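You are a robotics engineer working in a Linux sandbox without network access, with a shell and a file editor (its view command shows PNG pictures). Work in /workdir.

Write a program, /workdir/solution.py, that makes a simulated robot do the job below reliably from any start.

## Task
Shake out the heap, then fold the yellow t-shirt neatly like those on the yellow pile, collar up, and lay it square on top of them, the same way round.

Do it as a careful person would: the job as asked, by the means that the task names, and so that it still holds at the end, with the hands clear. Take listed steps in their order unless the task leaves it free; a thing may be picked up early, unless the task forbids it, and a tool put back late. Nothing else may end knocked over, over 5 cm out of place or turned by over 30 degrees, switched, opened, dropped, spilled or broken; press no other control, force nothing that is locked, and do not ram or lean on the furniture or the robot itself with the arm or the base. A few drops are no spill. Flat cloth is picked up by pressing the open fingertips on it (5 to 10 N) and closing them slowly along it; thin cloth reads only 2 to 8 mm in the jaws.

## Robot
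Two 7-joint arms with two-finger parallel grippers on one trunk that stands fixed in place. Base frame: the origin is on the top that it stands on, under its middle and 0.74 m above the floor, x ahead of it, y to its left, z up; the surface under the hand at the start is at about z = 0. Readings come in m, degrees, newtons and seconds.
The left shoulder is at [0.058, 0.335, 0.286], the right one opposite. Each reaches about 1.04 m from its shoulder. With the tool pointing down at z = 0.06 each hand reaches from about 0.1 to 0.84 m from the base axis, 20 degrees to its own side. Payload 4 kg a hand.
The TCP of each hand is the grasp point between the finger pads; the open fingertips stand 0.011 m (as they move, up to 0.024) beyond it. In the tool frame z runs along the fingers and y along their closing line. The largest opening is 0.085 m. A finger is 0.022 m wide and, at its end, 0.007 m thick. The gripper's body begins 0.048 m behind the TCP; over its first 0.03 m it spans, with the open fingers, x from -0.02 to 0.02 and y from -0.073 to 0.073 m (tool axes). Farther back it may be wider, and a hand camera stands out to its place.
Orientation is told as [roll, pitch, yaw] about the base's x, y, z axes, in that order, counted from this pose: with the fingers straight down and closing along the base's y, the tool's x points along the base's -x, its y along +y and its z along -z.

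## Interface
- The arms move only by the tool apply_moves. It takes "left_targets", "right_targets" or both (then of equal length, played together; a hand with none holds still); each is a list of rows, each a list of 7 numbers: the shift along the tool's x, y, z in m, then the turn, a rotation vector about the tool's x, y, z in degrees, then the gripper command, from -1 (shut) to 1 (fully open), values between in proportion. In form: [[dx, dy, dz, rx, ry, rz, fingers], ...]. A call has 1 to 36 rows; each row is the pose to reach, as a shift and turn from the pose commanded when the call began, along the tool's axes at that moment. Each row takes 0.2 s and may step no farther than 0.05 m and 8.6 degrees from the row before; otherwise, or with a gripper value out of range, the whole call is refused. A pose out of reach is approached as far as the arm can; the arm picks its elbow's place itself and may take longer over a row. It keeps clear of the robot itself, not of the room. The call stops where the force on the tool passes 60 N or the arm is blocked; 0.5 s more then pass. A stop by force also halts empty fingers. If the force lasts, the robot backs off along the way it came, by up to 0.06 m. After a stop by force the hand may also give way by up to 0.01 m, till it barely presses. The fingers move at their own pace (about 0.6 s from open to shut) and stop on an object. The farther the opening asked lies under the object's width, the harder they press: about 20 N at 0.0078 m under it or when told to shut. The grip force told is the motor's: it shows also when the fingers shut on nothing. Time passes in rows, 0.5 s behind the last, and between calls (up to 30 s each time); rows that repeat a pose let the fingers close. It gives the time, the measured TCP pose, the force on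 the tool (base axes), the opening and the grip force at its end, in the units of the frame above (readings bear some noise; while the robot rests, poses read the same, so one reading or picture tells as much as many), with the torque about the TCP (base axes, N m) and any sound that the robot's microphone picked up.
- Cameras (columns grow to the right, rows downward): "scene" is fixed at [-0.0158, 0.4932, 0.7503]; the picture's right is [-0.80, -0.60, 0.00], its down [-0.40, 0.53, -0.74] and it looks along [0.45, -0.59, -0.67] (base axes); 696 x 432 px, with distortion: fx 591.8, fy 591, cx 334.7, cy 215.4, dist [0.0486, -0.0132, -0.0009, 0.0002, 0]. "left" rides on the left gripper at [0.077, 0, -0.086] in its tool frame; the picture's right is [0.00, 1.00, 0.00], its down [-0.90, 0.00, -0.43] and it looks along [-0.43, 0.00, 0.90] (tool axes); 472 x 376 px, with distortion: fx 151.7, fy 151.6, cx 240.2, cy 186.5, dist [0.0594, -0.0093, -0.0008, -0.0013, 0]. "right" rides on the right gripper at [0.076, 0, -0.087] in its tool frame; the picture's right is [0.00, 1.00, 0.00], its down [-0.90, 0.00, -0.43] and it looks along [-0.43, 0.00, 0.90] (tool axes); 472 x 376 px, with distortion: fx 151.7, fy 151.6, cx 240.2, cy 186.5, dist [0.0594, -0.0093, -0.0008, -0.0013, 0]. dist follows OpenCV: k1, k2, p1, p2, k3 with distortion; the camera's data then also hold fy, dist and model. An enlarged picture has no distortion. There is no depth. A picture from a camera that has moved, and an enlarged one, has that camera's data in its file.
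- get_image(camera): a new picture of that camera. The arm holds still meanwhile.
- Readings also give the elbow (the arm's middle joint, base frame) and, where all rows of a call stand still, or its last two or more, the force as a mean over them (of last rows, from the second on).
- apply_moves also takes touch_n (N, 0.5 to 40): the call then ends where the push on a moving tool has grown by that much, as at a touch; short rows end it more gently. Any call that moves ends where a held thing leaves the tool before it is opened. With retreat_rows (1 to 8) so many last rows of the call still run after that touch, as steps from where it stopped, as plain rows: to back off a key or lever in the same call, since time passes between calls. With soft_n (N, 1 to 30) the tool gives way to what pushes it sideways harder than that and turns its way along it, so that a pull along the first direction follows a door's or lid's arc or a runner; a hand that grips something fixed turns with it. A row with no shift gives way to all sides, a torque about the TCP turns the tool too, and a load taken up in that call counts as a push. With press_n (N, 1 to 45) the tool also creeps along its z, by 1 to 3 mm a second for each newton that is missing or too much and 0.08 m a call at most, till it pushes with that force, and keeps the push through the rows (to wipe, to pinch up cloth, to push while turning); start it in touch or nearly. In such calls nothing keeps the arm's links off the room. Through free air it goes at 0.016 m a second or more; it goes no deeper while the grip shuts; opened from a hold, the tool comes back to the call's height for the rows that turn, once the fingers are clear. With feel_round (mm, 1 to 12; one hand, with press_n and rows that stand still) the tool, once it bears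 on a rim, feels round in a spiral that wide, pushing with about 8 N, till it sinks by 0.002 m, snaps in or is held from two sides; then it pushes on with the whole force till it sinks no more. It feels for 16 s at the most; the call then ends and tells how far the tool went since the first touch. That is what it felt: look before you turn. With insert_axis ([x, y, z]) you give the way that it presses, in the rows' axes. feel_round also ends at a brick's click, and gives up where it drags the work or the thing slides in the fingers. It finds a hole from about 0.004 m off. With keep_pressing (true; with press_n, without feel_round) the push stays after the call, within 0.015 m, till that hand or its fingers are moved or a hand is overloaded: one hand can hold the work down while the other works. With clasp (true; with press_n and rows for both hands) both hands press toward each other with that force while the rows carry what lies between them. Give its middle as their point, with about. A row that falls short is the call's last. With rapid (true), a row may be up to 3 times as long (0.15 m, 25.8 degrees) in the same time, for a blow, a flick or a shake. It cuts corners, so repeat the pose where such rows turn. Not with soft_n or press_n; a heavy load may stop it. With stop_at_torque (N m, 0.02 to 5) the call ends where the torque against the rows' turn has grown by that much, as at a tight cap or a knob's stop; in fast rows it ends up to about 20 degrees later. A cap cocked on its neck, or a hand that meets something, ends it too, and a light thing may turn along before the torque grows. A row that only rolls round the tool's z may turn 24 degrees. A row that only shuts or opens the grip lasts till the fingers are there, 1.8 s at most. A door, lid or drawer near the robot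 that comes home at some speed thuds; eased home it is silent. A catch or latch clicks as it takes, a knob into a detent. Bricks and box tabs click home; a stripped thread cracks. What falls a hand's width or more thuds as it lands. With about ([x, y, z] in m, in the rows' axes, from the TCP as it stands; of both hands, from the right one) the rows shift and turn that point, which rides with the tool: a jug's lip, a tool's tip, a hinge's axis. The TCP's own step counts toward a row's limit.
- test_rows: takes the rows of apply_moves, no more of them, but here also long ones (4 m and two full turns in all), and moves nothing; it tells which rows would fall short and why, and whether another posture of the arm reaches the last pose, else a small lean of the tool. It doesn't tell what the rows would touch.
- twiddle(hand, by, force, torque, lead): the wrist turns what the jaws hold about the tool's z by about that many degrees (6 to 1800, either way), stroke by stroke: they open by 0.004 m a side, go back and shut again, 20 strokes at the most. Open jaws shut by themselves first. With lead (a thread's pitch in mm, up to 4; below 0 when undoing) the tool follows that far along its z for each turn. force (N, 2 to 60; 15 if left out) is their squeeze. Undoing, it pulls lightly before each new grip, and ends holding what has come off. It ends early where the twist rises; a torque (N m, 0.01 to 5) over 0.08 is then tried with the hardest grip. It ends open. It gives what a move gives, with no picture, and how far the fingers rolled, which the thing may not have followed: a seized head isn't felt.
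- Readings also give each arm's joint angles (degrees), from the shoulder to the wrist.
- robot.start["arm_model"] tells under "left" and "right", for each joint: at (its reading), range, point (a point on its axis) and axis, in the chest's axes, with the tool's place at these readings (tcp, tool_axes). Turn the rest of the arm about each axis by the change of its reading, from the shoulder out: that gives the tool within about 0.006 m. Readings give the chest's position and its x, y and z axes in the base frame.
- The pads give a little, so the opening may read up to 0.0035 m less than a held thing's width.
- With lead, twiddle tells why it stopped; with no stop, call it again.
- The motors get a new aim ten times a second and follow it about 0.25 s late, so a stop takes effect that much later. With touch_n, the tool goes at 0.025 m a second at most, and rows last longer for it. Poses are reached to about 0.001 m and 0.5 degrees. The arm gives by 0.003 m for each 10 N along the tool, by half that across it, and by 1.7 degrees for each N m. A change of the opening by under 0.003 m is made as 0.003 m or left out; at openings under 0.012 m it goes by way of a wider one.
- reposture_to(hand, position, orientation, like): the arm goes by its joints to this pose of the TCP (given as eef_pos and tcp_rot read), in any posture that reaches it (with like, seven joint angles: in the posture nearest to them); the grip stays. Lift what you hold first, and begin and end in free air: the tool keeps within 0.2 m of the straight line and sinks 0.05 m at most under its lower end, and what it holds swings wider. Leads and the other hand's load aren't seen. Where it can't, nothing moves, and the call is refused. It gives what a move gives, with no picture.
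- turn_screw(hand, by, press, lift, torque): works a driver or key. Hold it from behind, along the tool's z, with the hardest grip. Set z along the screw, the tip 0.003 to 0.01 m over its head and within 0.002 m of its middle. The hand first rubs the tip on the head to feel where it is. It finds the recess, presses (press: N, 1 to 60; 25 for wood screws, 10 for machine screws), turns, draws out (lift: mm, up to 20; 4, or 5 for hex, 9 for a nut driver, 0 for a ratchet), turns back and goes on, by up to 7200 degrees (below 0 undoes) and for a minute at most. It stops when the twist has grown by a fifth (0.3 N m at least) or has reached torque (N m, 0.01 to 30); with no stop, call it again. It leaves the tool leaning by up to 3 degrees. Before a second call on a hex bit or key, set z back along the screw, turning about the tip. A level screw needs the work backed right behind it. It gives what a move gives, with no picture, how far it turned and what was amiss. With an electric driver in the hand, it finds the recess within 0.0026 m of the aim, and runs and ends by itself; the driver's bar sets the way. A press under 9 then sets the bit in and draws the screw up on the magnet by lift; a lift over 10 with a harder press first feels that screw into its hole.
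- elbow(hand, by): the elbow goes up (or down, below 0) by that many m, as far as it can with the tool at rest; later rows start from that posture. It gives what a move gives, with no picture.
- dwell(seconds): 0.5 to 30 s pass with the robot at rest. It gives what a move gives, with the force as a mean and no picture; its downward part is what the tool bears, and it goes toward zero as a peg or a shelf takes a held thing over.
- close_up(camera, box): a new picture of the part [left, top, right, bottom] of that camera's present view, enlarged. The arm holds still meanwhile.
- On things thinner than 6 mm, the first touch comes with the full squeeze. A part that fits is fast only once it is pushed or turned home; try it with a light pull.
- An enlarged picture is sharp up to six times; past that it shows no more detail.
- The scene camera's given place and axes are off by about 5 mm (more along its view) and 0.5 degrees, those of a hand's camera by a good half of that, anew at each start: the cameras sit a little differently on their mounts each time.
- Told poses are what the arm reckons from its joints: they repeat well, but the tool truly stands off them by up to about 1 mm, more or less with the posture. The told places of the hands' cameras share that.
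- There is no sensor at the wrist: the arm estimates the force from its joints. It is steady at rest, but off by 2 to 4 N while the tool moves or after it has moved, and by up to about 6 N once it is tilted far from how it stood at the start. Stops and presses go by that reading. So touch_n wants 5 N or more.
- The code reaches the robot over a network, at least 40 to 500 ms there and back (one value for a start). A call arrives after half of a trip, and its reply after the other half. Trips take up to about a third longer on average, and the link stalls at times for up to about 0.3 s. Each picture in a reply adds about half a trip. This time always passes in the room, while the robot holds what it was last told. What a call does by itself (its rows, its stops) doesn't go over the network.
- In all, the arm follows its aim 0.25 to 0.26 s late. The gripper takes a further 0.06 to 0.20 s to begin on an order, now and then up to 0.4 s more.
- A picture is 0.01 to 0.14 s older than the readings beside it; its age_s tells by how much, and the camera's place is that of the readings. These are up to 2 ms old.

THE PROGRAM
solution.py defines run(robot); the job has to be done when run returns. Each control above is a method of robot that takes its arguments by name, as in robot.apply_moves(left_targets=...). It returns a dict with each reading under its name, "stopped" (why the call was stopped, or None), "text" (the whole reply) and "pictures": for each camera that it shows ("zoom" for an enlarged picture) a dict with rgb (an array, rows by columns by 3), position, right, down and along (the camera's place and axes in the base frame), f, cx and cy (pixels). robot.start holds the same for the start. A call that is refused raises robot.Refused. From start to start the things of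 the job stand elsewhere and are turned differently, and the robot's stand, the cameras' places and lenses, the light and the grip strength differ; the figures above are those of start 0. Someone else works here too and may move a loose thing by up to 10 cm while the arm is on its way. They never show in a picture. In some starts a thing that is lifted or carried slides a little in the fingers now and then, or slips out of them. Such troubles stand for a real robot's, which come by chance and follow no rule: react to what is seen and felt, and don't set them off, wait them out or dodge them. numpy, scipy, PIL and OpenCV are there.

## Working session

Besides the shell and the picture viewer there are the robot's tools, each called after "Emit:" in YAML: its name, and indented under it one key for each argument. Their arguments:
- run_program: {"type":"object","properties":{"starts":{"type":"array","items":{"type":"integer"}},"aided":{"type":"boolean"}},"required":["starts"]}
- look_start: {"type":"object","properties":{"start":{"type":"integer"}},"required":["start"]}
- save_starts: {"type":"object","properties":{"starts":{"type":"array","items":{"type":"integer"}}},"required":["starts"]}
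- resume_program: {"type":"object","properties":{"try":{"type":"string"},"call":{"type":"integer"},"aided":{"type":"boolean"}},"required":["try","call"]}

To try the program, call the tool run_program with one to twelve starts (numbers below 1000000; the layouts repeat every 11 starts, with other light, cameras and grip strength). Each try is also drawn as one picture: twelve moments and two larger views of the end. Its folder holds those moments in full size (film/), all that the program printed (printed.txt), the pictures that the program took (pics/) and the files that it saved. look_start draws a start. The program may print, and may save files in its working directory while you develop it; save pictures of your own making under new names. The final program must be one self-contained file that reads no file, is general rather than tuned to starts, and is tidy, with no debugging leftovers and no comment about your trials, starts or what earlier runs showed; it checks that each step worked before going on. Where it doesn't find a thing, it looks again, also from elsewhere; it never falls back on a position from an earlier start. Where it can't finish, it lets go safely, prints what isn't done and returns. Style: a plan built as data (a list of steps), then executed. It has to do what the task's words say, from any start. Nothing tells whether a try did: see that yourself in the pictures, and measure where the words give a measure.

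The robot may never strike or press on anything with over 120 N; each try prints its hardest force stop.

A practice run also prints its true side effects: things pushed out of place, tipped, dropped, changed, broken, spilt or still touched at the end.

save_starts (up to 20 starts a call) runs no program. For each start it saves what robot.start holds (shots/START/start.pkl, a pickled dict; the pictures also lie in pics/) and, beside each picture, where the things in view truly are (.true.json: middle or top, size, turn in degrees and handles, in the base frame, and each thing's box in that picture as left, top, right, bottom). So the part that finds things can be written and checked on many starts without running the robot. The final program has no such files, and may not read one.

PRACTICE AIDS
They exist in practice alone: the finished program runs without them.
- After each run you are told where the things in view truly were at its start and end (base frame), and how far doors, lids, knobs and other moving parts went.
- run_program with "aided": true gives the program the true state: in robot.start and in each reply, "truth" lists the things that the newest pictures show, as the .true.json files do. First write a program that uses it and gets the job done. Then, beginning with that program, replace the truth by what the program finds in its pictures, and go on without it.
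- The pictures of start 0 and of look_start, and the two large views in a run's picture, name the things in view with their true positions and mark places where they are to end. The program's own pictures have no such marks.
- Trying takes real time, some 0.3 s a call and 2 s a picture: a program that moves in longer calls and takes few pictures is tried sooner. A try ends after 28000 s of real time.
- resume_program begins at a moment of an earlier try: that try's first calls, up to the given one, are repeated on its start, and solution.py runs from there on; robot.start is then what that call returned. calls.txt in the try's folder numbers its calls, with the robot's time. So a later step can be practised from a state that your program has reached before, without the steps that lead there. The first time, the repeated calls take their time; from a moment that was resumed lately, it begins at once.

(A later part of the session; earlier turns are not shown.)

```bash
cd /workdir && cat src/f_haul.py src/g_layout.py
```

```text
# ---------------------------------------------------------------- moving cloth, as data

# How to take cloth: the way out over its edge (None if any will do), the fingers' opening, their
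# lean toward the cloth, the height of what it lies on, and how still the inner finger stays.
Grip = namedtuple("Grip", "outward opening lean floor still", defaults=(None, 0.04, 0, 0.0, 0.6))
# A place on the way of the gripped points, with the turn of the cloth since it was taken.
Stop = namedtuple("Stop", "points z turn lean slack", defaults=(0, (0, 0), CARRYING))
# Where and how to take cloth, and way(points, hands): the stops that take it up and lay it down.
Haul = namedtuple("Haul", "points grip way hands", defaults=(None,))
Hold = namedtuple("Hold", "cost hands yaws")

SIDES = vec(1, -1)
BITE = 0.03                          # cloth taken into the fingers at an edge
FOLD_LINE = 0.088                    # the side folds, from the middle of the shirt
STRIP_GRIP = 0.065                   # the two grips on the folded strip, likewise
BUNDLE_BITE = 0.046
HEM_SPAN, TIP_SPAN = 0.275, 0.45     # between the hands when they hold the hem, or two far tips
TIP_LINE = 0.125                     # where far tips are laid, ahead of the middle of a place


def route_of(stops, hold):
    """The hands' aims at the stops; a hand whose yaw is None turns as suits its arm."""
    return [{hand: aim(xy, z, natural_yaw(hand, xy) if yaw is None else yaw + stop.turn,
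                       stop.slack, stop.lean)
             for hand, yaw, xy, z in zip(hold.hands, hold.yaws, stop.points, stop.z * vec(1, 1))}
            for stop in stops]


def taking(points, grip):
    """The stop at which the open fingers stand on the cloth, the inner one on its point."""
    if grip.outward is None:
        return Stop(points, grip.floor + 0.007, slack=PLUCKING)
    sine = np.sin(np.radians(grip.lean))
    return Stop(points + grip.outward * grip.opening / 2,
                grip.floor + 0.005 + (grip.opening / 2 + 0.007) * sine,
                lean=-grip.outward * grip.lean, slack=PINCHING)


def aside(hand):
    return aim(vec(0.27, 0.38 * SIDES[hand]), 0.38, 180, LOOSE)


def best_hold(haul, room):
    """The hands and yaws that do a haul with the least strain."""
    points, grip = haul.points, haul.grip
    holds = [Hold(1e4, None, None)]
    for hands in [haul.hands] if haul.hands else itertools.permutations((0, 1), len(points)):
        if len(hands) == 2 and abs(crossing(*points[list(hands)])) > 115:
            continue
        up, down = haul.way(points, hands)
        stops = [taking(points, grip)] + up[1:2] + up[2:][-1:] + down[:1] + down[-2:]
        choices = [[None]] * len(hands)
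        if grip.outward is not None:
            for k, hand in enumerate(hands):
                naturals = vec(*(natural_yaw(hand, stop.points[k]) - stop.turn for stop in stops))
                yaws = wrapped(bearing(grip.outward) + SIDES * 90, naturals.mean())
                twists = abs(yaws[:, None] - naturals).max(1)
                choices[k] = yaws[twists <= max(twists.min(), 150)]
        for yaws in itertools.product(*choices):
            route = route_of(stops, Hold(0, hands, yaws))
            aims = [[stage.get(hand) or aside(hand) for hand in (0, 1)] for stage in route]
            holds.append(Hold(fit_path(aims, partial(strain, room=room), 0.3)[1], hands, yaws))
    return min(holds, key=lambda hold: hold.cost)


def uncrossed(points, hands):
    """Two points in the order in which the hands reach them without crossing."""
    return points if abs(crossing(*points[list(hands)])) < 90 else points[::-1]


def swing(start, end, z, hands):
    """Stops that carry two points to two others, turning so that the arms do not cross."""
    middles = vec(start.mean(0), end.mean(0))
    lines = vec(start[0] - start[1], end[0] - end[1])
    crossed = vec(*(crossing(*points[list(hands)]) for points in (start, end)))
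    naturals = bearing(lines) - crossed
    turn = crossed[1] - crossed[0] + wrapped(naturals[1] - naturals[0])
    count = int(abs(turn) / 30) + 1
    stops = []
    for part in np.arange(1, count + 1) / count:
        share = vec(1 - part, part)
        half = toward(bearing(lines[0]) + turn * part) * (share @ length(lines)) / 2
        stops.append(Stop(share @ middles + SIDES[:, None] * half, z, turn * part))
    return stops


def lifting(points, inward, z):
    """Stops that peel cloth off the table until it hangs, moving a little toward its middle."""
    return [Stop(points + inward * 0.4, z * 0.4), Stop(points + inward * 0.9, z)]


def laying(points, inward, depth, floor, turn, drag=0.03):
    """Stops that lay hanging cloth down, so that it trails inward from the points."""
    return [Stop(points + inward * (depth + drag), floor + depth, turn),
            Stop(points + inward * depth * 0.35, floor + depth * 0.3, turn, inward * 15),
            Stop(points, floor + 0.012, turn, inward * 32, LAYING)]


def trailing(point, grip, zone, side, depth):
    """The haul that lifts the shirt by one point and lays it across the zone as a strip."""
    end, inward = zone.at(0.07, vec(side * (depth / 2 - 0.04))), across(toward(zone.angle)) * -side

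    def way(points, hands):
        return ([Stop(points, 0.2), Stop(points, depth), Stop(zone.at(0.04, vec(0)), depth)],
                laying(end, inward, depth - 0.08, 0.0, 0))
    return Haul(point[None], grip, way)


def spreading(points, grip, centre, ends, goal, depth, hands=None):
    """The haul that lifts the shirt by two points and lays it down in a goal.

    ends(span, hands) gives the points at which the hands are to end.
    """
    def way(start, order):
        span = length(start[0] - start[1])
        end = ends(span, order)
        inward = goal.centre - end.mean(0)
        up = lifting(start, centre - start.mean(0), depth + 0.04)
        up += swing(up[-1].points, ends(max(span - 0.01, 0.17), order) + inward, depth + 0.04, order)
        return up, laying(end, unit(inward), depth, 0.0, up[-1].turn)
    return Haul(points, grip, way, hands)


def by_tips(points, centre, zone):
    return spreading(points, Grip(), centre,
                     lambda span, hands: uncrossed(zone.at(TIP_LINE, SIDES * span / 2), hands), zone, 0.32)


def by_hem(points, shirt, goal, hands, flip):
    sides = -SIDES if flip else SIDES
    return spreading(points, Grip(-toward(shirt.angle), 0.036), shirt.centre,
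                     lambda span, _: goal.at(0.012 - HALF_LENGTH, sides * span / 2), goal, 0.39, hands)


def folding(points, grip, crease, floor):
    """The haul that turns a flap over, in an arc about a line through the point crease."""
    def way(start, hands):
        reach = (start - crease) @ grip.outward
        stops = []
        for part in np.linspace(0, 1, 7)[1:]:
            gone = (1 - np.cos(np.pi * part)) / 2
            z = (floor + 0.004) * gone + 0.85 * reach * np.sin(np.pi * part)
            stops.append(Stop(start - 2 * gone * reach[:, None] * grip.outward, z, 0,
                              grip.outward * 36 * part, LAYING))
        return stops[:3], stops[3:]
    return Haul(points, grip, way)


def side_fold(shirt, side, cuff):
    outward = across(toward(shirt.angle)) * side
    points = vec(shirt.at(0.018 - HALF_LENGTH, side * HALF_WIDTH), cuff) - outward * BITE
    return folding(points, Grip(outward, 0.036), shirt.at(0, side * FOLD_LINE), 0.008)


def half_fold(shirt):
    return folding(shirt.at(BITE - HALF_LENGTH, SIDES * STRIP_GRIP), Grip(-toward(shirt.angle)),
                   shirt.at(-0.012), 0.016)


def transfer(collar, pile, depth=0.165):
    """The haul that takes a folded shirt by its collar end, turns it over and lays it on the pile."""
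    grip = Grip(toward(collar.angle), 0.054, 18, still=0.25)
    back, z = -toward(pile.angle), PILE_TOP + depth + 0.05

    def way(start, hands):
        end = pile.at(PILE_SIZE[0] / 2 - 0.03, -SIDES * length(start[0] - start[1]) / 2)
        up = lifting(start, -grip.outward * depth / 2, z)
        up += swing(up[-1].points, end + back * (depth + 0.015), z, hands)
        return up, laying(end, back, depth, PILE_TOP + 0.01, up[-1].turn, drag=0.015)
    return Haul(collar.at(-BUNDLE_BITE, SIDES * STRIP_GRIP), grip, way)


# ---------------------------------------------------------------- where to work

class Layout:
    """Chooses where and which way round the shirt is to lie."""

    EXTRA_LAY = 12                   # the cost of taking it up by the hem once more
    # Points on one half of a shirt's rim, and within it.
    RIM = vec((-0.195, 0.05), (-0.195, 0.1), (-0.195, 0.146), (-0.14, 0.146), (-0.08, 0.146),
              (-0.02, 0.146), (0.025, 0.19), (0.1, 0.225), (0.135, 0.17), (0.16, 0.12),
              (0.195, 0.05), (-0.1, 0.04), (0.05, 0.04))

    def __init__(self, room, pile):
        self.room, self.pile = room, pile
        ticks = np.arange(0.2, 0.66, 0.01), np.arange(-0.4, 0.41, 0.01)
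        centres = np.stack(np.meshgrid(*ticks), -1).reshape(-1, 2)
        ranked = []
        for angle in range(0, 360, 15):
            effort = self.cramping(Place(centres, angle)) + self.reaching(Place(centres, angle))
            ranked.append((effort.min(), Place(centres[effort.argmin()], angle)))
        ranked.sort(key=lambda entry: entry[0])
        self.places = [place for effort, place in ranked[:18] if effort < 3 * ranked[0][0] + 60]
        cramping = np.concatenate([self.cramping(place) for place in self.places])
        self.holding = np.array([self.hem_holds(place, place) for place in self.places])
        opening = [best_hold(by_tips(place.at(TIP_LINE, SIDES * TIP_SPAN / 2), place.centre, place), room).cost
                   for place in self.places]
        self.zone = self.places[np.argmin(2 * cramping + opening + self.holding.min(1) / 2)]
        # What is still to pay from each place, lying face down (0) or face up (1).
        self.rest = np.array([(self.finishing(place), 1e4) for place in self.places])
        for _ in range(2):
            for face in (0, 1):
                again = self.holding + [self.onward(order ^ face)[0] for order in (0, 1)]
                self.rest[:, face] = np.minimum(self.rest[:, face],
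                                                again.min(1) + cramping + self.EXTRA_LAY)

    def cramping(self, place):
        """The cost of a shirt's nearness to other things, above all to the pile."""
        cost = 0
        for (ahead, left), side in itertools.product(self.RIM, SIDES):
            xy = np.atleast_2d(place.at(ahead, side * left))
            from_pile = (abs(self.pile.local(xy)) - PILE_SIZE / 2).max(-1)
            cost = cost + ((excess(0.025 - MAP.sample(self.room.from_clutter, xy)) / 0.014) ** 2
                           + (excess(0.035 - from_pile) / 0.012) ** 2)
        return cost

    def reaching(self, place):
        """A rough cost of the reaching that it takes to lay a shirt at a place and fold it."""
        def one(hand, xy):
            reach = length(xy - SHOULDERS[hand, :2])
            tall = np.minimum(MAP.sample(self.room.from_tall, xy),
                              MAP.sample(self.room.from_walls, xy) + 0.03)
            return ((excess(reach - 0.62) / 0.06) ** 2 + (excess(0.32 - reach) / 0.05) ** 2
                    + (excess(0.15 - tall) / 0.04) ** 2
                    + (excess(0.13 - trunk_distance(raised(xy, 0.08))) / 0.035) ** 2)

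        def both(left, right):
            return one(0, left) + one(1, right) + (excess(abs(crossing(left, right)) - 60) / 20) ** 2

        pairs = [((ahead, left), (ahead, -left))
                 for ahead, left in ((-0.18, 0.13), (0.22, 0.13), (-0.18, 0.065), (0.17, 0.065))]
        pairs += [((-0.18, side * hem), (0.07, side * cuff))
                  for side in SIDES for hem, cuff in ((0.13, 0.19), (0.05, 0))]
        return sum(np.minimum(both(place.at(*a), place.at(*b)), both(place.at(*b), place.at(*a)))
                   for a, b in pairs)

    def hem_holds(self, shirt, goal):
        """The costs of laying a shirt in a goal by its hem, in either order of the hands."""
        points = shirt.at(0.026 - HALF_LENGTH, SIDES * 0.13)
        return [best_hold(by_hem(points, shirt, goal, hands, False), self.room).cost
                for hands in ((0, 1), (1, 0))]

    def finishing(self, shirt):
        """The cost of folding a shirt that lies face down, and of taking it to the pile."""
        hauls = [side_fold(shirt, side, shirt.at(0.07, side * 0.21)) for side in SIDES]
        hauls += [half_fold(shirt), transfer(Place(shirt.at(0.185), shirt.angle), self.pile)]
        return self.cramping(shirt).item() + sum(best_hold(haul, self.room).cost for haul in hauls)

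    def onward(self, order, known=True):
        """The cost, place and face of the best lay, holding the hem as one face down is held in an order."""
        rest = self.rest if known else self.rest.mean(1, keepdims=True)
        costs = self.holding[:, [order, 1 - order]] + rest
        index, face = np.unravel_index(costs.argmin(), costs.shape)
        return costs.min(), self.places[index], face

    def next_lay(self, shirt, face):
        """The cost, goal, hands and flip of the best lay by the hem. The face may be unknown (None)."""
        choices = []
        for order, cost in enumerate(self.hem_holds(shirt, shirt)):
            rest, goal, new_face = self.onward(order ^ (face or 0), face is not None)
            choices.append((cost / 2 + rest, goal, (order, 1 - order), new_face != (face or 0)))
        return min(choices, key=lambda choice: choice[0])

    def suits(self, shirt):
        """Whether a shirt that lies face down may as well be folded where it is."""
        return self.finishing(shirt) < 1.2 * self.next_lay(shirt, 0)[0] + self.EXTRA_LAY
```

```bash
cd /workdir && cat src/h_handle.py src/i_job.py hooks.py dev_main.py build.sh t_lay.py
```

```text
# ---------------------------------------------------------------- moving cloth, by hand

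class Handler(Arms):
    """Looks at cloth, takes it, stretches and shakes it and lets it go."""

    THINNEST = 0.0012                # the least opening that tells of cloth in the fingers

    def travel(self, goals, opening=None, clear=0.13):
        """Rises, crosses over and comes down at {hand: aim}. A hand without an aim stands aside."""
        route = [{}, {}, {}, {}]
        for hand, now in enumerate(self.poses()):
            goal = goals.get(hand) or aside(hand)
            up, over = (vec(*pose[:2], max(pose[2], clear), *pose[3:]) for pose in (now, goal.pose))
            aims = (Aim(up, CARRYING), Aim((up + over) / 2, LOOSE),
                    Aim(over, np.maximum(goal.slack, CARRYING)), goal)
            for stage, one in zip(route, aims):
                stage[hand] = one
        self.go(route, opening=opening)

    def viewpoint(self, target, distance):
        """The hand and pose from which a camera looks best at a point on the table."""
        now, choices = self.poses(), []
        for hand, tilt, turn in itertools.product((0, 1), (0, -12, 12, 24, 36), range(-90, 91, 30)):
            lean = unit(target - SHOULDERS[hand, :2]) * tilt
            pose = vec(0, 0, 0, natural_yaw(hand, target) + turn, *lean)
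            axes = tool_axes(pose)
            pose[:3] = raised(target, 0) - axes[2] * (distance - 0.11) - axes[0] * 0.05
            pair = np.array([pose if other == hand else aside(other).pose for other in (0, 1)])
            cost = ((strain(pair, self.room) ** 2).sum() + (tilt / 15) ** 2
                    + abs(pose[3] - now[hand, 3]) / 150)
            choices.append((cost, hand, pose))
        return min(choices, key=lambda choice: choice[0])[1:]

    def close_up(self, hand, target, radius):
        picture = self.picture(hand)
        ring = raised(target + toward(np.arange(0, 360, 30)) * radius, 0.02)
        column, row, _ = project(picture, ring)
        height, width = picture["rgb"].shape[:2]
        box = np.clip((column.min(), row.min(), column.max(), row.max()), 0, (width, height) * 2)
        reply = self.robot.close_up(camera=HANDS[hand], box=box.astype(int).tolist())
        return reply["pictures"]["zoom"]

    def look(self, target, radius, z, pile=None):
        """The outline of the yellow thing about a point; looks again until it is all in view."""
        for _ in range(3):
            hand, pose = self.viewpoint(target, min(0.56, 0.2 + 1.35 * radius))
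            self.travel({hand: Aim(pose, VIEWING)})
            outline = Outline(self.close_up(hand, target, radius), target, z, radius + 0.1, pile)
            if outline.whole:
                break
            target, radius = outline.centre, radius + 0.04
        return outline

    def openings(self, hands, opening):
        return np.where(np.isin((0, 1), hands), opening, self.opening)

    def check_hold(self, hands):
        if min(self.width(hand) for hand in hands) < self.THINNEST:
            raise Trouble("a hand holds no cloth")

    def take(self, points, grip, hold, press=7):
        """Presses the open fingers on the cloth and shuts them. Gives the gripped points."""
        self.travel(route_of([taking(points, grip)], hold)[0], self.openings(hold.hands, grip.opening))
        inward = vec(0, 0) if grip.outward is None else -grip.outward
        shift = vec(*inward * grip.still, -np.sin(np.radians(grip.lean)), 0, 0, 0) * grip.opening / 2
        shares = [0] * (4 if press else 0) + [0.2, 0.4, 0.6, 0.8, 1, 1, 1]
        start = self.poses()
        self.play([start + shift * share for share in shares],
                  [self.openings(hold.hands, grip.opening * (1 - share)) for share in shares],
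                  hold.hands, **({"press_n": press} if press else {}))
        self.check_hold(hold.hands)
        return self.gripped(hold)

    def gripped(self, hold):
        return self.poses()[list(hold.hands), :2]

    def carry(self, stops, hold, **options):
        self.go(route_of(stops, hold), **options)
        self.check_hold(hold.hands)

    def stretch(self, longest, step):
        """Draws the hands apart until the cloth between them is taut. Gives the span."""
        line = unit(np.subtract(*self.poses()[:, :3]))
        slack = (self.force(1) - self.force(0)) @ line
        while True:
            poses = self.poses()
            span = length(np.subtract(*poses[:, :3]))
            if span > longest - step / 2 or (self.force(1) - self.force(0)) @ line - slack > 4.5:
                return span
            poses[:, :3] += SIDES[:, None] * line * step / 2
            self.play([poses] * 2)
            if length(np.subtract(*self.poses()[:, :3])) < span + step / 4:
                return span

    def shake(self, hands, stroke, times):
        start = self.poses()
        self.play([start + vec(*stroke, 0, 0, 0) * share for share in [1, 0] * times + [0]],
                  hands=hands, rapid=True)
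        self.check_hold(hands)

    def let_go(self, hands, opening=0.03):
        """Opens with the lower finger at rest, and draws the fingers out along their length."""
        start = self.poses()
        _, closing, forward = np.moveaxis(tool_axes(start), 1, 0)
        upper = closing * np.clip(closing[:, 2:] * 5, -1, 1) * opening / 2
        rows = []
        for share, back, up in ((0.5, 0, 0), (1, 0, 0), (1, 0, 0), (1, 0, 0), (1, 0.015, 0),
                                (1, 0.035, 0.005), (1, 0.04, 0.04), (1, 0.04, 0.08)):
            rows.append(start.copy())
            rows[-1][:, :3] += upper * share - forward * back + vec(0, 0, up)
        self.play(rows, self.openings(hands, opening), hands)


# ---------------------------------------------------------------- the job

# Where the hands look round from: x, distance from the middle, turn and forward lean.
STATIONS = ((0.3, 0.24, 120, 0), (0.3, 0.24, 50, 0), (0.3, 0.26, 0, 26), (0.3, 0.17, 0, 26),
            (0.23, 0.215, 0, 26))


def uncrossed(points, hands):
    """Two points in the order in which the hands reach them without crossing."""
    straight = dot(points[0] - points[1], toward(natural_bearing(points.mean(0)))) > 0
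    return points if straight == (hands[0] == 0) else points[::-1]


class Job:
    def __init__(self, robot):
        self.arms = Handler(robot)
        self.pile = self.layout = None
        self.centre = None           # where the shirt is thought to be
        self.left_at = None          # the points at which it was last let go
        self.shirt = None            # its place, once it lies flat

    def survey(self):
        arms = self.arms
        start, pictures = arms.poses(), []
        arms.go([{hand: aim(pose[:2], max(pose[2], 0.34), pose[3], CARRYING)
                  for hand, pose in enumerate(start)}])
        for x, y, turn, lean in STATIONS:
            arms.go([{hand: aim(vec(x, y * SIDES[hand]), 0.43, 180 + np.sign(start[hand, 3] - 180) * turn,
                                (0.01, 10, 8, 8), (lean, 0)) for hand in (0, 1)}])
            pictures += [arms.picture(hand) for hand in (0, 1)]
        things = yellow_things(pictures)
        points = np.concatenate([surface_points(pictures[4 + hand::2]) for hand in (0, 1)])
        arms.room = Room(pictures, points, np.any(things, 0))
        for thing in things[:2]:
            outline = arms.look(MAP.xy[thing].mean(0), 0.17, 0.03)
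            pile = as_pile(outline)
            if pile:
                self.pile = pile
            else:
                self.centre = outline.centre
        if self.pile is None or self.centre is None:
            raise Trouble("the pile and the heap were not both found")
        arms.room.set_pile(self.pile)
        self.layout = Layout(arms.room, self.pile)

    def look(self, radius=0.29, z=0.005):
        outline = self.arms.look(self.centre, radius, z, self.pile)
        self.centre = outline.centre
        return outline

    def hang_and_trail(self, point, depth, grip=Grip(), press=7):
        """Lifts the shirt by one point, shakes it and lays it out as a strip."""
        arms, zone, points = self.arms, self.layout.zone, point[None]
        choices = []
        for side in SIDES:
            end, inward = zone.at(0.08, vec(side * 0.21)), across(toward(zone.angle)) * -side
            stops = [Stop(points, 0.2), Stop(points, depth), Stop(zone.at(0.04, vec(0)), depth)]
            stops += laying(end, inward, depth - 0.07, 0.0, 0)
            choices.append((best_hold(arms.room, points, grip, lambda hands: stops[1:]), stops))
        hold, stops = min(choices, key=lambda choice: choice[0].cost)
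        arms.take(points, grip, hold, press)
        arms.carry(stops[:3], hold)
        arms.shake(hold.hands, (0, 0, -0.08), 3)
        self.lay(stops[3:], hold, zone.at(0.08))

    def lay(self, stops, hold, centre):
        self.arms.carry(stops, hold)
        self.centre, self.left_at = centre, self.arms.gripped(hold)
        self.arms.let_go(hold.hands)

    def hang_and_spread(self, points, grip, goal, ahead, depth, spans, orders=None, flip=False):
        """Lifts the shirt by two points, stretches and shakes it and lays it down.

        The held edge ends at a distance ahead in the goal's frame, with the rest toward its centre.
        """
        arms, inward = self.arms, toward(goal.angle) * -np.sign(ahead)
        shortest, longest, step = spans
        z = depth + 0.04

        def line(where, span, hands):
            ends = goal.at(where, SIDES * span / 2)
            return (ends[::-1] if flip else ends) if orders else uncrossed(ends, hands)

        def rising(start, hands):
            middle = start.mean(0)
            stops = lifting(start, unit(self.centre - middle), min(depth, 2 * length(self.centre - middle)), z)
            span = max(min(length(start[0] - start[1]) - 0.01, longest - 2 * step), shortest)
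            return stops + swing(stops[-1].points, line(0, span, hands), z, hands)

        def onward(hands):
            stops = rising(points, hands)
            lay = laying(line(ahead, longest, hands), inward, depth, 0.0, stops[-1].turn)
            return [stops[1], lay[0], lay[-1]]

        hold = best_hold(arms.room, points, grip, onward, orders)
        stops = rising(arms.take(points, grip, hold), hold.hands)
        arms.carry(stops, hold)
        span = arms.stretch(longest, step)
        arms.shake(hold.hands, (*-inward * 0.07, -0.03), 2)
        self.lay(laying(line(ahead, span - step / 2, hold.hands), inward, depth, 0.0, stops[-1].turn),
                 hold, goal.centre)

    def shake_out(self):
        for floor in (0.033, 0.02, 0.008):
            try:
                self.hang_and_trail(self.centre, 0.45, Grip(opening=0.055, floor=floor), press=0)
                return
            except Trouble:
                self.arms.let_go((0, 1))
                self.look(0.2, 0.03)
        raise Trouble("the heap was not caught")

    def by_hem(self, outline, place, face):
        _, hands, goal, flip = self.layout.next_lay(place, face)
        stations = vec(1, -1) * (HALF_WIDTH - 0.022)
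        points = place.at(extent(outline, place, 0, stations)[:, 0] + 0.026, stations + SIDES * 0.006)
        self.hang_and_spread(points, Grip(-toward(place.angle), 0.036), goal, 0.012 - HALF_LENGTH,
                             0.39, (0.2, 0.275, 0.008), [hands], flip)
        return goal

    def by_tips(self, outline, tips):
        points = vec(*(outline.inside(tip) for tip in tips))
        self.hang_and_spread(points, Grip(), self.layout.zone, 0.13, 0.34, (0.17, 0.45, 0.02))

    def spread(self):
        """Works the shirt open until it lies flat and face down where it can be folded."""
        goal, tries = None, 0
        for _ in range(9):
            outline = self.look()
            place = find_hem(outline)
            if place:
                face = None
                if lies_flat(outline, place):
                    face = int(neckline_contrast(outline.picture, collar_of(outline, place), 0.004) > NECKLINE)
                    if face == 0 and goal and self.layout.suits(place):
                        self.shirt, self.outline = place, outline
                        return
                goal = self.by_hem(outline, place, face)
                continue
            goal = None
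            if tries % 5 == 0:
                far = outline.edge[length(outline.edge - self.left_at.mean(0)).argmax()]
                self.hang_and_trail(outline.inside(far), 0.5)
            else:
                self.by_tips(outline, next_tips(outline, self.left_at))
            tries += 1
        raise Trouble("the shirt did not come open")

    def fold(self, points, grip, ends, floor):
        """Turns a flap over; ends(points) tells where the gripped points go."""
        arms = self.arms
        hold = best_hold(arms.room, points, grip,
                         lambda hands: folding(points, ends(points), floor, -grip.outward)[2::3])
        start = arms.take(points, grip, hold)
        arms.carry(folding(start, ends(start), floor, -grip.outward), hold, speed=0.6, rest=1)
        arms.let_go(hold.hands)

    def fold_side(self, side):
        shirt, outline = self.shirt, self.outline
        outward = across(toward(shirt.angle)) * side
        cuff, _ = cuff_of(outline, shirt, side)
        points = vec(shirt.at(0.018 - HALF_LENGTH, side * HALF_WIDTH), cuff) - outward * BITE

        def ends(start):
            return start - 2 * outward * ((start - shirt.centre) @ outward - FOLD_LINE)[:, None]
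        self.fold(points, Grip(outward, 0.036), ends, 0.008)
        self.look(0.25)

    def fold_in_half(self):
        shirt = self.shirt
        outward = -toward(shirt.angle)
        points = shirt.at(BITE - HALF_LENGTH, SIDES * STRIP_GRIP)

        def ends(start):
            return start - 2 * outward * ((start - shirt.centre) @ outward + 0.012)[:, None]
        self.fold(points, Grip(outward, 0.04), ends, 0.016)
        self.centre = shirt.at(0.1)

    def lay_on_pile(self):
        arms, shirt = self.arms, self.shirt
        outline = self.look(0.17, 0.012)
        middle = np.median(extent(outline, shirt, 1, np.linspace(0.03, 0.14, 7)).mean(1))
        stations = middle + SIDES * STRIP_GRIP
        points = shirt.at(extent(outline, shirt, 0, stations)[:, 1].mean() - BUNDLE_BITE, stations)
        grip = Grip(toward(shirt.angle), 0.054, 18, still=0.25)

        def onward(hands):
            carry, lay = transfer(points, grip.outward, self.pile, hands)
            return [carry[1], lay[0], lay[-1]]
        hold = best_hold(arms.room, points, grip, onward)
        carry, lay = transfer(arms.take(points, grip, hold), grip.outward, self.pile, hold.hands)
        arms.carry(carry + lay[:1], hold, rest=3)
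        arms.carry(lay[1:], hold, speed=0.55)
        arms.let_go(hold.hands, 0.04)
        arms.look(self.pile.centre, 0.17, 0.06)


Step = namedtuple("Step", "name action arguments", defaults=((),))
PLAN = [
    Step("find the pile and the heap", Job.survey),
    Step("shake out the heap", Job.shake_out),
    Step("spread the shirt face down", Job.spread),
    Step("fold in one side", Job.fold_side, (1,)),
    Step("fold in the other side", Job.fold_side, (-1,)),
    Step("fold the hem up to the collar", Job.fold_in_half),
    Step("lay the shirt on the pile", Job.lay_on_pile),
]


def run(robot):
    job = Job(robot)
    for step in PLAN:
        try:
            step.action(job, *step.arguments)
        except (Trouble, robot.Refused) as trouble:
            job.arms.let_go((0, 1))
            print(f"Not done: {step.name} ({trouble}).")
            return
"""development logging around core"""
import os,re,time,numpy as np,cv2,pickle
import core
START=int((re.findall(r'start(\d+)',os.getcwd()) or [0])[0])
def log(*a):
    with open('log.txt','a') as f: print(*a,file=f)
def R(v,n=3): return np.round(np.asarray(v,float),n).tolist()
class Spy:
    def __init__(s,robot): s.r=robot; s.start=robot.start; s.Refused=robot.Refused; s.n=0; s.truth=None
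    def __getattr__(s,name):
        def call(**kw):
            t=time.time(); a=getattr(s.r,name)(**kw); s.n+=1
            if 'left_eef_pos' in a:
                extra=[l for l in a['text'].split('\n') if not re.match(r'(time_s|left_|right_|chest|left joints|right joints|stops so)',l)]
                rows=len(kw.get('left_targets') or kw.get('right_targets') or [])
                log(f'  #{s.n}',name[:5],rows,{k:v for k,v in kw.items() if 'targets' not in k} or '',f"t{a['time_s']} ({time.time()-t:.0f}s)",extra or '',*[f"{h[0]} {R(a[h+'_eef_pos'])} F{[round(v) for v in a[h+'_wrist_force']]} w{a[h+'_gripper_width']} J{[round(v) for v in a[h+'_joint angles']]} e{a[h+'_elbow'][2]:.2f} |".replace(', ',',') for h in core.HANDS])
            for t in a.get('truth',[]):
                if t['name']=='yellow t-shirt' and name=='close_up': s.truth=t; log(f'  #{s.n} truth',t['own_corners'],t['neck'],t['lies_open'],t['top_z'])
            return a
        return call
import functools
from core import *
STATE={'n':0,'outline':None,'marks':[],'label':''}
def draw():
    o=STATE['outline']
    if o is None: return
    g=o.grid; rgb,_=g.view(o.picture,STATE.get('z',0.005)); im=rgb[...,::-1].copy()
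    px=lambda xy:tuple(int(round(v)) for v in g.index(np.asarray(xy)[:2])[::-1])
    for xy,col in STATE['marks']: cv2.circle(im,px(xy),3,col,1)
    c=np.round(g.index(o.centre)).astype(int); h=min(150,int(g.half/g.cell)); im=cv2.copyMakeBorder(im,h,h,h,h,0)[c[0]:c[0]+2*h,c[1]:c[1]+2*h]
    im=cv2.resize(np.ascontiguousarray(im[::-1,::-1]),(300,300),interpolation=cv2.INTER_CUBIC)
    t=f"{START}.{STATE['n']} {STATE['label']}"; cv2.putText(im,t,(2,14),0,0.5,(0,0,0),3); cv2.putText(im,t,(2,14),0,0.5,(255,255,255),1)
    cv2.imwrite(f"v{STATE['n']:02d}.png",im)
def fmt(v):
    if isinstance(v,Place): return f'P({R(v.centre)},{v.angle:.0f})'
    if isinstance(v,np.ndarray): return str(R(v))
    if isinstance(v,(tuple,list)): return '('+','.join(map(fmt,v))+')'
    if isinstance(v,float): return f'{v:.3f}'
    if isinstance(v,Outline): return f'O({R(v.centre)},{v.area:.4f},{v.whole})'
    return str(v)[:40]
def trace(owner,name,before=None,after=None,quiet=False):
    f=getattr(owner,name)
    @functools.wraps(f)
    def g(*a,**k):
        if before: before(*a,**k)
        if not quiet and isinstance(owner,type): log('>',name,*[fmt(v) for v in a[1:]],k or '')
        try: r=f(*a,**k)
        except Exception as e:
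            if not getattr(e,'told',0): log('!',name,repr(e)); e.told=1; STATE['label']+=' !'+str(e)[:14]; draw()
            raise
        if after: after(r,*a,**k)
        if not quiet and r is not None: log('<',name,fmt(r))
        return r
    setattr(owner,name,g)
def install():
    def looked(o,arms,target,radius,z,*a,**k):
        STATE.update(n=STATE['n']+1,outline=o,marks=[],label='',z=z); t=getattr(arms.robot,'truth',None)
        if t: STATE['marks']=[(p,(0,0,255)) for p in t['own_corners'][:2]]+[(p,(0,200,0)) for p in t['own_corners'][2:]]+[(t['neck'],(255,255,255))]
        draw(); pickle.dump((o.picture,target,radius,z,t),open(f"o{STATE['n']:02d}.pkl",'wb'))
    def taking(arms,points,*a,**k): STATE['marks']+=[(p,(255,0,0)) for p in points]; draw()
    def label(name):
        def f(*a,**k): STATE['label']+=' '+name; draw()
        return f
    def planned(path,arms,route):
        s=strain(path,arms.room); worst=s.max()
        if worst>1.5:
            k,i=np.unravel_index(s.argmax(),s.shape); names=np.repeat('far near bend+ bend- twist tw apart apart trunk floor clutter tall wall'.split()[:10],[2,2,2,2,2,2,17,17,30,26]).tolist()+(['clutter']*15+['tall']*15+['wall']*15)*2
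            log('  strain',round(worst,1),names[i],i,'at',k,'of',len(path),R(path[k],2))
    trace(Handler,'look',after=looked); trace(Handler,'take',before=taking); trace(Handler,'stretch'); trace(Arms,'plan',after=planned,quiet=True)
    for n in ('check_hold',): trace(Handler,n,quiet=True)
    trace(Arms,'follow',quiet=True)
    for n,l in (('by_hem','hem'),('by_tips','tips'),('hang_and_trail','one')): trace(Job,n,before=label(l))
    for n in ('find_hem','lies_flat','as_pile','cuff_of'): trace(core,n)
    trace(core,'neckline_contrast'); trace(Layout,'suits'); trace(Layout,'next_lay')
import sys; sys.path.insert(0,'/workdir')
import core, hooks, traceback
hooks.install()
def run(robot):
    try: core.run(hooks.Spy(robot))
    except Exception: hooks.log(traceback.format_exc()); print('CRASH')
#!/bin/bash
cd /workdir && cat src/[a-z]_*.py > core.py
import sys,pickle,time
from core import *
from tools import montage
rooms=pickle.load(open('tmp/rooms.pkl','rb')); outs=[]
def px(xy): i=MAP.index(xy); return np.round(np.stack([320-i[...,1],320-i[...,0]],-1)*1.5).astype('i4')
def draw(vis,p,col):
    half=[(-0.195,0.146),(0.035,0.146),(0.02,0.2),(0.105,0.235),(0.155,0.122),(0.195,0.05)]
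    pts=np.array([p.at(a,b) for a,b in half]+[p.at(a,-b) for a,b in half[::-1]]); cv2.polylines(vis,[px(pts)],True,col,1)
def one(k):
    room,pile,heap=rooms[k]; pile=Place(*pile); t=time.time(); L=Layout(room,pile); pickle.dump(L,open(f'tmp/lay{k}.pkl','wb'))
    s=f'{k} {time.time()-t:.0f}s n{len(L.places)} zone {L.zone.centre.round(2)} {L.zone.angle} cramp {L.cramping(L.zone).item():.0f} tips {best_hold(by_tips(L.zone.at(TIP_LINE,SIDES*.225),L.zone.centre,L.zone),room).cost:.0f}'
    vis=np.zeros(room.table.shape+(3,),'u1'); vis[room.from_clutter>0]=(70,90,70); vis[room.from_walls<0]=(60,60,120); vis[room.from_tall<0]=(0,0,255)
    vis=cv2.resize(vis[::-1,::-1],None,fx=1.5,fy=1.5); draw(vis,L.zone,(255,255,255))
    for o,col in ((0,(0,255,255)),(1,(255,0,255))):
        c,p,f=L.onward(o); s+=f' | o{o} {c:.0f} {p.centre.round(2)} {p.angle} face{f}'; draw(vis,p,col)
        if f==0:
            hs=[side_fold(p, side, p.at(0.07, side * 0.21)) for side in SIDES]+[half_fold(p), transfer(Place(p.at(0.185), p.angle), pile)]
            s+=f' cr{L.cramping(p).item():.0f} hem{L.hem_holds(p,p)[o]:.0f} '+str([round(best_hold(h,room).cost) for h in hs])
    cv2.arrowedLine(vis,px(pile.centre),px(pile.at(0.1)),(0,255,255))
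    for q in SHOULDERS: cv2.circle(vis,px(q[:2]),15,(255,255,255))
    cv2.putText(vis,str(k),(45,70),0,.6,(255,255,255))
    return s,vis[50:310,40:400]
if __name__=='__main__':
    import multiprocessing as mp
    res=mp.Pool(2).map(one,[int(a) for a in sys.argv[1:]] or sorted(rooms),1)
    for s,_ in res: print(s)
    montage([v for _,v in res],'tmp/m.png',4,1)
```

```bash
cd /workdir && grep -n -A3 "> take" runs/017_start45/log.txt | cut -c1-260 | head -40; cat fake.py; cat t_ik.py | head -40
```

```text
21:> take [[0.274, 0.062]] (None,0.055,0,0.033,0.600) (4.422,(0),(None)) 0 
22-  #23 apply 13  t42.0 (19s)  l [0.274,0.063,0.065] F[-1,0,0] w0.0552 J[77,32,36,126,-35,33,37] e0.64 | r [0.25,-0.379,0.404] F[2,-1,2] w0.0852 J[27,-20,25,102,8,96,-2] e0.68 |
23-  #24 apply 7  t54.7 (84s)  l [0.274,0.062,0.065] F[-1,2,0] w0.0036 J[77,32,36,126,-35,33,37] e0.64 | r [0.25,-0.379,0.404] F[2,-1,2] w0.0852 J[27,-20,25,102,8,96,-2] e0.68 |
24-< take [[0.274, 0.062]]
--
36:> take [[0.313, 0.096]] (None,0.040,0,0.000,0.600) (6.192,(1),(None)) 7 
37-  #35 apply 16  t77.9 (6s)  l [0.249,0.379,0.403] F[-1,-1,0] w0.0297 J[72,-34,39,103,21,103,-34] e0.64 | r [0.312,0.098,0.032] F[1,0,1] w0.0405 J[56,45,-6,96,6,40,-5] e0.58 |
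38-  #36 apply 11 {'press_n': 7} t86.4 (59s)  l [0.249,0.379,0.403] F[-1,-1,0] w0.0297 J[72,-34,39,103,21,103,-34] e0.64 | r [0.313,0.098,0.026] F[3,-1,7] w0.0048 J[56,46,-5,96,6,39,-5] e0.58 |
39-< take [[0.313, 0.099]]
--
49:> take [[0.2, 0.267], [0.435, -0.04]] (None,0.040,0,0.000,0.600) (42.852,(0,1),(None,None)) 
50-  #44 apply 14  t109.2 (6s)  l [0.209,0.264,0.029] F[-1,1,0] w0.0405 J[45,38,28,138,-26,34,32] e0.61 | r [0.432,-0.043,0.029] F[1,-1,0] w0.0405 J[15,45,-32,108,43,30,-18] e0.58 |
51-  #45 apply 11 {'press_n': 7} t118.5 (67s)  l [0.207,0.264,0.028] F[1,0,7] w0.0027 J[44,38,27,138,-26,33,32] e0.61 | r [0.432,-0.042,0.028] F[1,0,7] w0.0036 J[15,45,-32,109,43,29,-18] e0.58 |
52-< take [[0.199, 0.268], [0.434, -0.039]]
--
69:> take [[0.435, 0.162], [0.096, 0.19]] (None,0.040,0,0.000,0.600) (40.303,(0,1),(None,None)) 
70-  #58 apply 18  t144.8 (5s)  l [0.436,0.16,0.031] F[-1,0,-1] w0.0396 J[45,41,30,114,-36,35,34] e0.60 | r [0.097,0.19,0.032] F[1,-1,1] w0.0405 J[-78,-49,-151,93,-31,43,6] e0.56 |
71-  #59 apply 11 {'press_n': 7} t153.6 (56s)  l [0.436,0.159,0.026] F[-2,-1,6] w0.0051 J[44,42,29,114,-36,34,34] e0.60 | r [0.099,0.191,0.026] F[3,-1,7] w0.0027 J[-79,-49,-151,93,-32,42,7] e0.56 |
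72-< take [[0.436, 0.159], [0.099, 0.192]]
--
90:> take [[0.47, 0.144], [0.319, 0.357]] ([0.774, 0.633],0.036,0,0.000,0.600) (10.970,(1,0),(309.244,129.244)) 
91-  #68 apply 22  t180.4 (5s)  l [0.336,0.366,0.028] F[0,1,0] w0.0363 J[24,36,32,133,-27,23,80] e0.62 | r [0.481,0.155,0.028] F[2,-1,1] w0.036 J[-117,-66,-140,57,-39,69,102] e0.46 |
92-  #69 apply 11 {'press_n': 7} t183.3 (14s)  l [0.328,0.36,0.027] F[0,3,6] w0.0027 J[24,36,31,134,-28,22,79] e0.62 | r [0.474,0.151,0.026] F[2,0,6] w0.0036 J[-117,-65,-140,60,-40,67,103] e0.46 |
93-< take [[0.474, 0.151], [0.325, 0.363]]
--
115:> take [[0.181, 0.082], [0.402, -0.055]] ([-0.552, -0.834],0.036,0,0.000,0.600) (23.611,(0,1),(146.530,326.530)) 
116-  strain 3.0 clutter 148 at 10 of 11 [[0.17, 0.07, 0.01, 146.33, -5.63, 3.8], [0.39, -0.07, 0.01, 335.36, -7.81, 3.21]]
117-  #82 apply 21  t214.3 (3s)  l [0.178,0.073,0.168] F[0,1,0] w0.0369 J[74,10,13,125,-6,48,-24] e0.70 | r [0.385,-0.084,0.163] F[2,0,1] w0.0363 J[-114,-32,-131,103,-28,60,134] e0.64 |
118-  #83 apply 4  t215.9 (2s)  l [0.175,0.064,0.029] F[-1,1,-1] w0.0369 J[68,33,6,130,-15,24,-14] e0.64 | r [0.397,-0.071,0.032] F[3,-2,9] w0.0363 J[-129,-45,-147,105,-40,49,161] e0.58 |
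"""offline kinematic stand-in: checks code paths and strain"""
import sys,os,pickle; sys.path.insert(0,'/workdir')
D='/workdir/tmp/fake'+sys.argv[1]; os.makedirs(D,exist_ok=True); os.chdir(D)
import core,hooks
from core import *
from hooks import log,R
class Fake:
    class Refused(Exception): pass
    def __init__(s):
        s.t=0; s.yaw=[180.,180.]; s.axes=[tool_axes(vec(0,0,0,180,0,0))]*2; s.tcp=[vec(.3,.24,.43),vec(.3,-.24,.43)]; s.w=[.085,.085]; s.start=s.read(); s.poly=None
    def read(s):
        r={'stopped':None,'text':'','time_s':round(s.t,1)}
        for h,n in enumerate(HANDS):
            A=s.axes[h]; r[n+'_eef_pos']=s.tcp[h].tolist(); r[n+'_tcp_rot']=Rotation.from_matrix(A.T*vec(-1,1,-1)).as_euler('xyz',degrees=True).tolist()
            r[n+'_gripper_width']=max(s.w[h],.004); r[n+'_wrist_force']=[0,0,0]; r[n+'_elbow']=[0,0,0]
            r[n+'_joint angles']=[0]*6+[(s.yaw[h]-natural_yaw(h,(s.tcp[h]-.31*A[2])[:2]))*(2*h-1)]
        return r
    def apply_moves(s,rapid=False,**kw):
        for h,n in enumerate(HANDS):
            rows=kw.get(n+'_targets')
            if not rows: continue
            rows=np.array(rows); A=s.axes[h]; k=3 if rapid else 1; assert len(rows)<=36
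            rot=Rotation.from_rotvec(np.r_[[[0,0,0]],rows[:,3:6]],degrees=True); st=np.degrees((rot[:-1].inv()*rot[1:]).magnitude()).max(); sh=length(np.diff(np.r_[[[0,0,0]],rows[:,:3]],axis=0)).max()
            if st>8.6*k or sh>.05*k: raise s.Refused(f'step {st:.1f} {sh:.3f}')
            s.tcp[h]=s.tcp[h]+rows[-1,:3]@A; s.axes[h]=rot[-1].as_matrix().T@A; s.w[h]=(rows[-1,6]+1)*.0425
            z=s.axes[h][2]; p=np.zeros(6); p[4:]=unit(z[:2])*np.degrees(np.arccos(np.clip(-z[2],-1,1))); s.yaw[h]=wrapped(bearing(tool_axes(p)[:2]@s.axes[h][0]*vec(1,-1)),s.yaw[h]); N=len(rows)
        s.t+=.2*N+.8; return s.read()
    def cam(s,h):
        A=s.axes[h]; return dict(position=s.tcp[h]+vec(.077,0,-.086)@A,right=A[1],down=unit(vec(-.9,0,-.43))@A,along=unit(vec(-.43,0,.9))@A,f=151.7,cx=240,cy=186,rgb=np.full((376,472,3),90,'u1'))
    def get_image(s,camera): return {'pictures':{camera:s.cam(HANDS.index(camera))}}
    def close_up(s,camera,box):
        c=s.cam(HANDS.index(camera)); k=min(472/(box[2]-box[0]),376/(box[3]-box[1])); c.update(f=c['f']*k,cx=236+(c['cx']-(box[0]+box[2])/2)*k,cy=188+(c['cy']-(box[1]+box[3])/2)*k)
        for poly in s.poly:
            u,v,_=project(c,raised(poly,0.005)); cv2.fillPoly(c['rgb'],[np.c_[u,v].round().astype('i4')],(200,150,30))
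        return {'pictures':{'zoom':c}}
def shirt(p):
    half=[(-0.195,0.146),(0.035,0.146),(0.02,0.19),(0.105,0.235),(0.155,0.122),(0.195,0.05)]
    return np.array([p.at(a,b) for a,b in half]+[p.at(a,-b) for a,b in half[::-1]])
def rect(p,a0,a1,b): return np.array([p.at(a0,b),p.at(a1,b),p.at(a1,-b),p.at(a0,-b)])
if __name__=='__main__':
    hooks.install(); rooms=pickle.load(open('/workdir/tmp/rooms.pkl','rb'))
    for k in map(int,sys.argv[1:]):
        if os.path.exists('log.txt'): os.remove('log.txt')
        room,pile,heap=rooms[k]; f=Fake(); job=Job(hooks.Spy(f)); job.arms.room=room; job.pile=Place(*pile); job.centre=heap; job.layout=L=Layout(room,job.pile); z=L.zone
        f.poly=[rect(Place(heap,0),-.07,.07,.07)]; job.shake_out(); n=[0]
        def setp(p): f.poly=[p]
        setp(rect(z,.03,.13,.2)); lay=job.lay
        def lay2(stops,hold,centre):
            lay(stops,hold,centre); n[0]+=1
            if n[0]==2: setp(np.array([z.at(.13,.22),z.at(.13,-.22),z.at(-.14,.05)]))
            if n[0]==3: setp(shirt(Place(z.at(-.02),z.angle)))
            if n[0]>3: p=job.left_at; setp(shirt(Place(centre,bearing(centre-p.mean(0)))))
        job.lay=lay2; job.spread(); job.fold_side(1); job.fold_side(-1); job.fold_in_half(); f.poly=[rect(job.shirt,0,.19,.09),rect(job.pile,-.09,.09,.09)]; job.lay_on_pile()
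        print('layout',k,'t',round(f.t),'lays',n[0]); os.system("grep -E '^> (by|hang|fold|take)|strain|^!' log.txt | cut -c1-150 | grep -B1 -E 'strain|^!' | grep -v '^--'")
import pickle,sys
from kin import *
def jac(h,q):
    tcp,ax,P,A=fk(h,q); return tcp,ax,np.r_[np.cross(A,tcp-P).T,A.T]
def sim(h,q,rows,W=np.ones(7),sub=2):
    q=np.array(q,float); p0,A0,_=jac(h,q); last=np.zeros(6); qs=[q.copy()]
    for r in rows:
        for k in range(1,sub+1):
            x=last+(np.array(r[:6])-last)*k/sub; p=p0+x[:3]@A0; A=Rot.from_rotvec(x[3:],degrees=True).as_matrix().T@A0
            for it in range(2):
                t,ax,J=jac(h,q); e=np.r_[p-t,Rot.from_matrix(A.T@ax).as_rotvec()]
                q+=np.degrees(W*(J.T@np.linalg.solve(J*W@J.T+1e-5*np.eye(6),e)))
        last=np.array(r[:6]); qs.append(q.copy())
    return q,np.array(qs)
D=[]
for s in (4,5):
    calls=pickle.load(open(f'runs/018_start{s}/calls.pkl','rb'))
    for (k0,a0),(kw,a) in zip(calls,calls[1:]):
        for h,n in enumerate(HANDS):
            if 'out of reach' in a['text']: continue
            q0=a0[n+'_joint angles']; q1=np.array(a[n+'_joint angles']); rows=kw[n+'_targets']; q,qs=sim(h,q0,rows)
            J=jac(h,q1)[2]; nv=np.linalg.svd(J)[2][-1]; nv*=np.sign(nv[2])
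            D.append((s,h,len(rows),np.array(q0),q1,(q1-q)@nv,nv,q))
for d in D:
    if d[0]==4 and d[1]==1: print(d[2],d[4].round().astype(int).tolist(),'dq',(d[4]-d[3]).round().astype(int).tolist(),'null %.1f'%d[5],d[6].round(2).tolist(),'sw %.0f'%swivel(d[1],d[4])[0])
pickle.dump(D,open('tmp/D.pkl','wb'))
```

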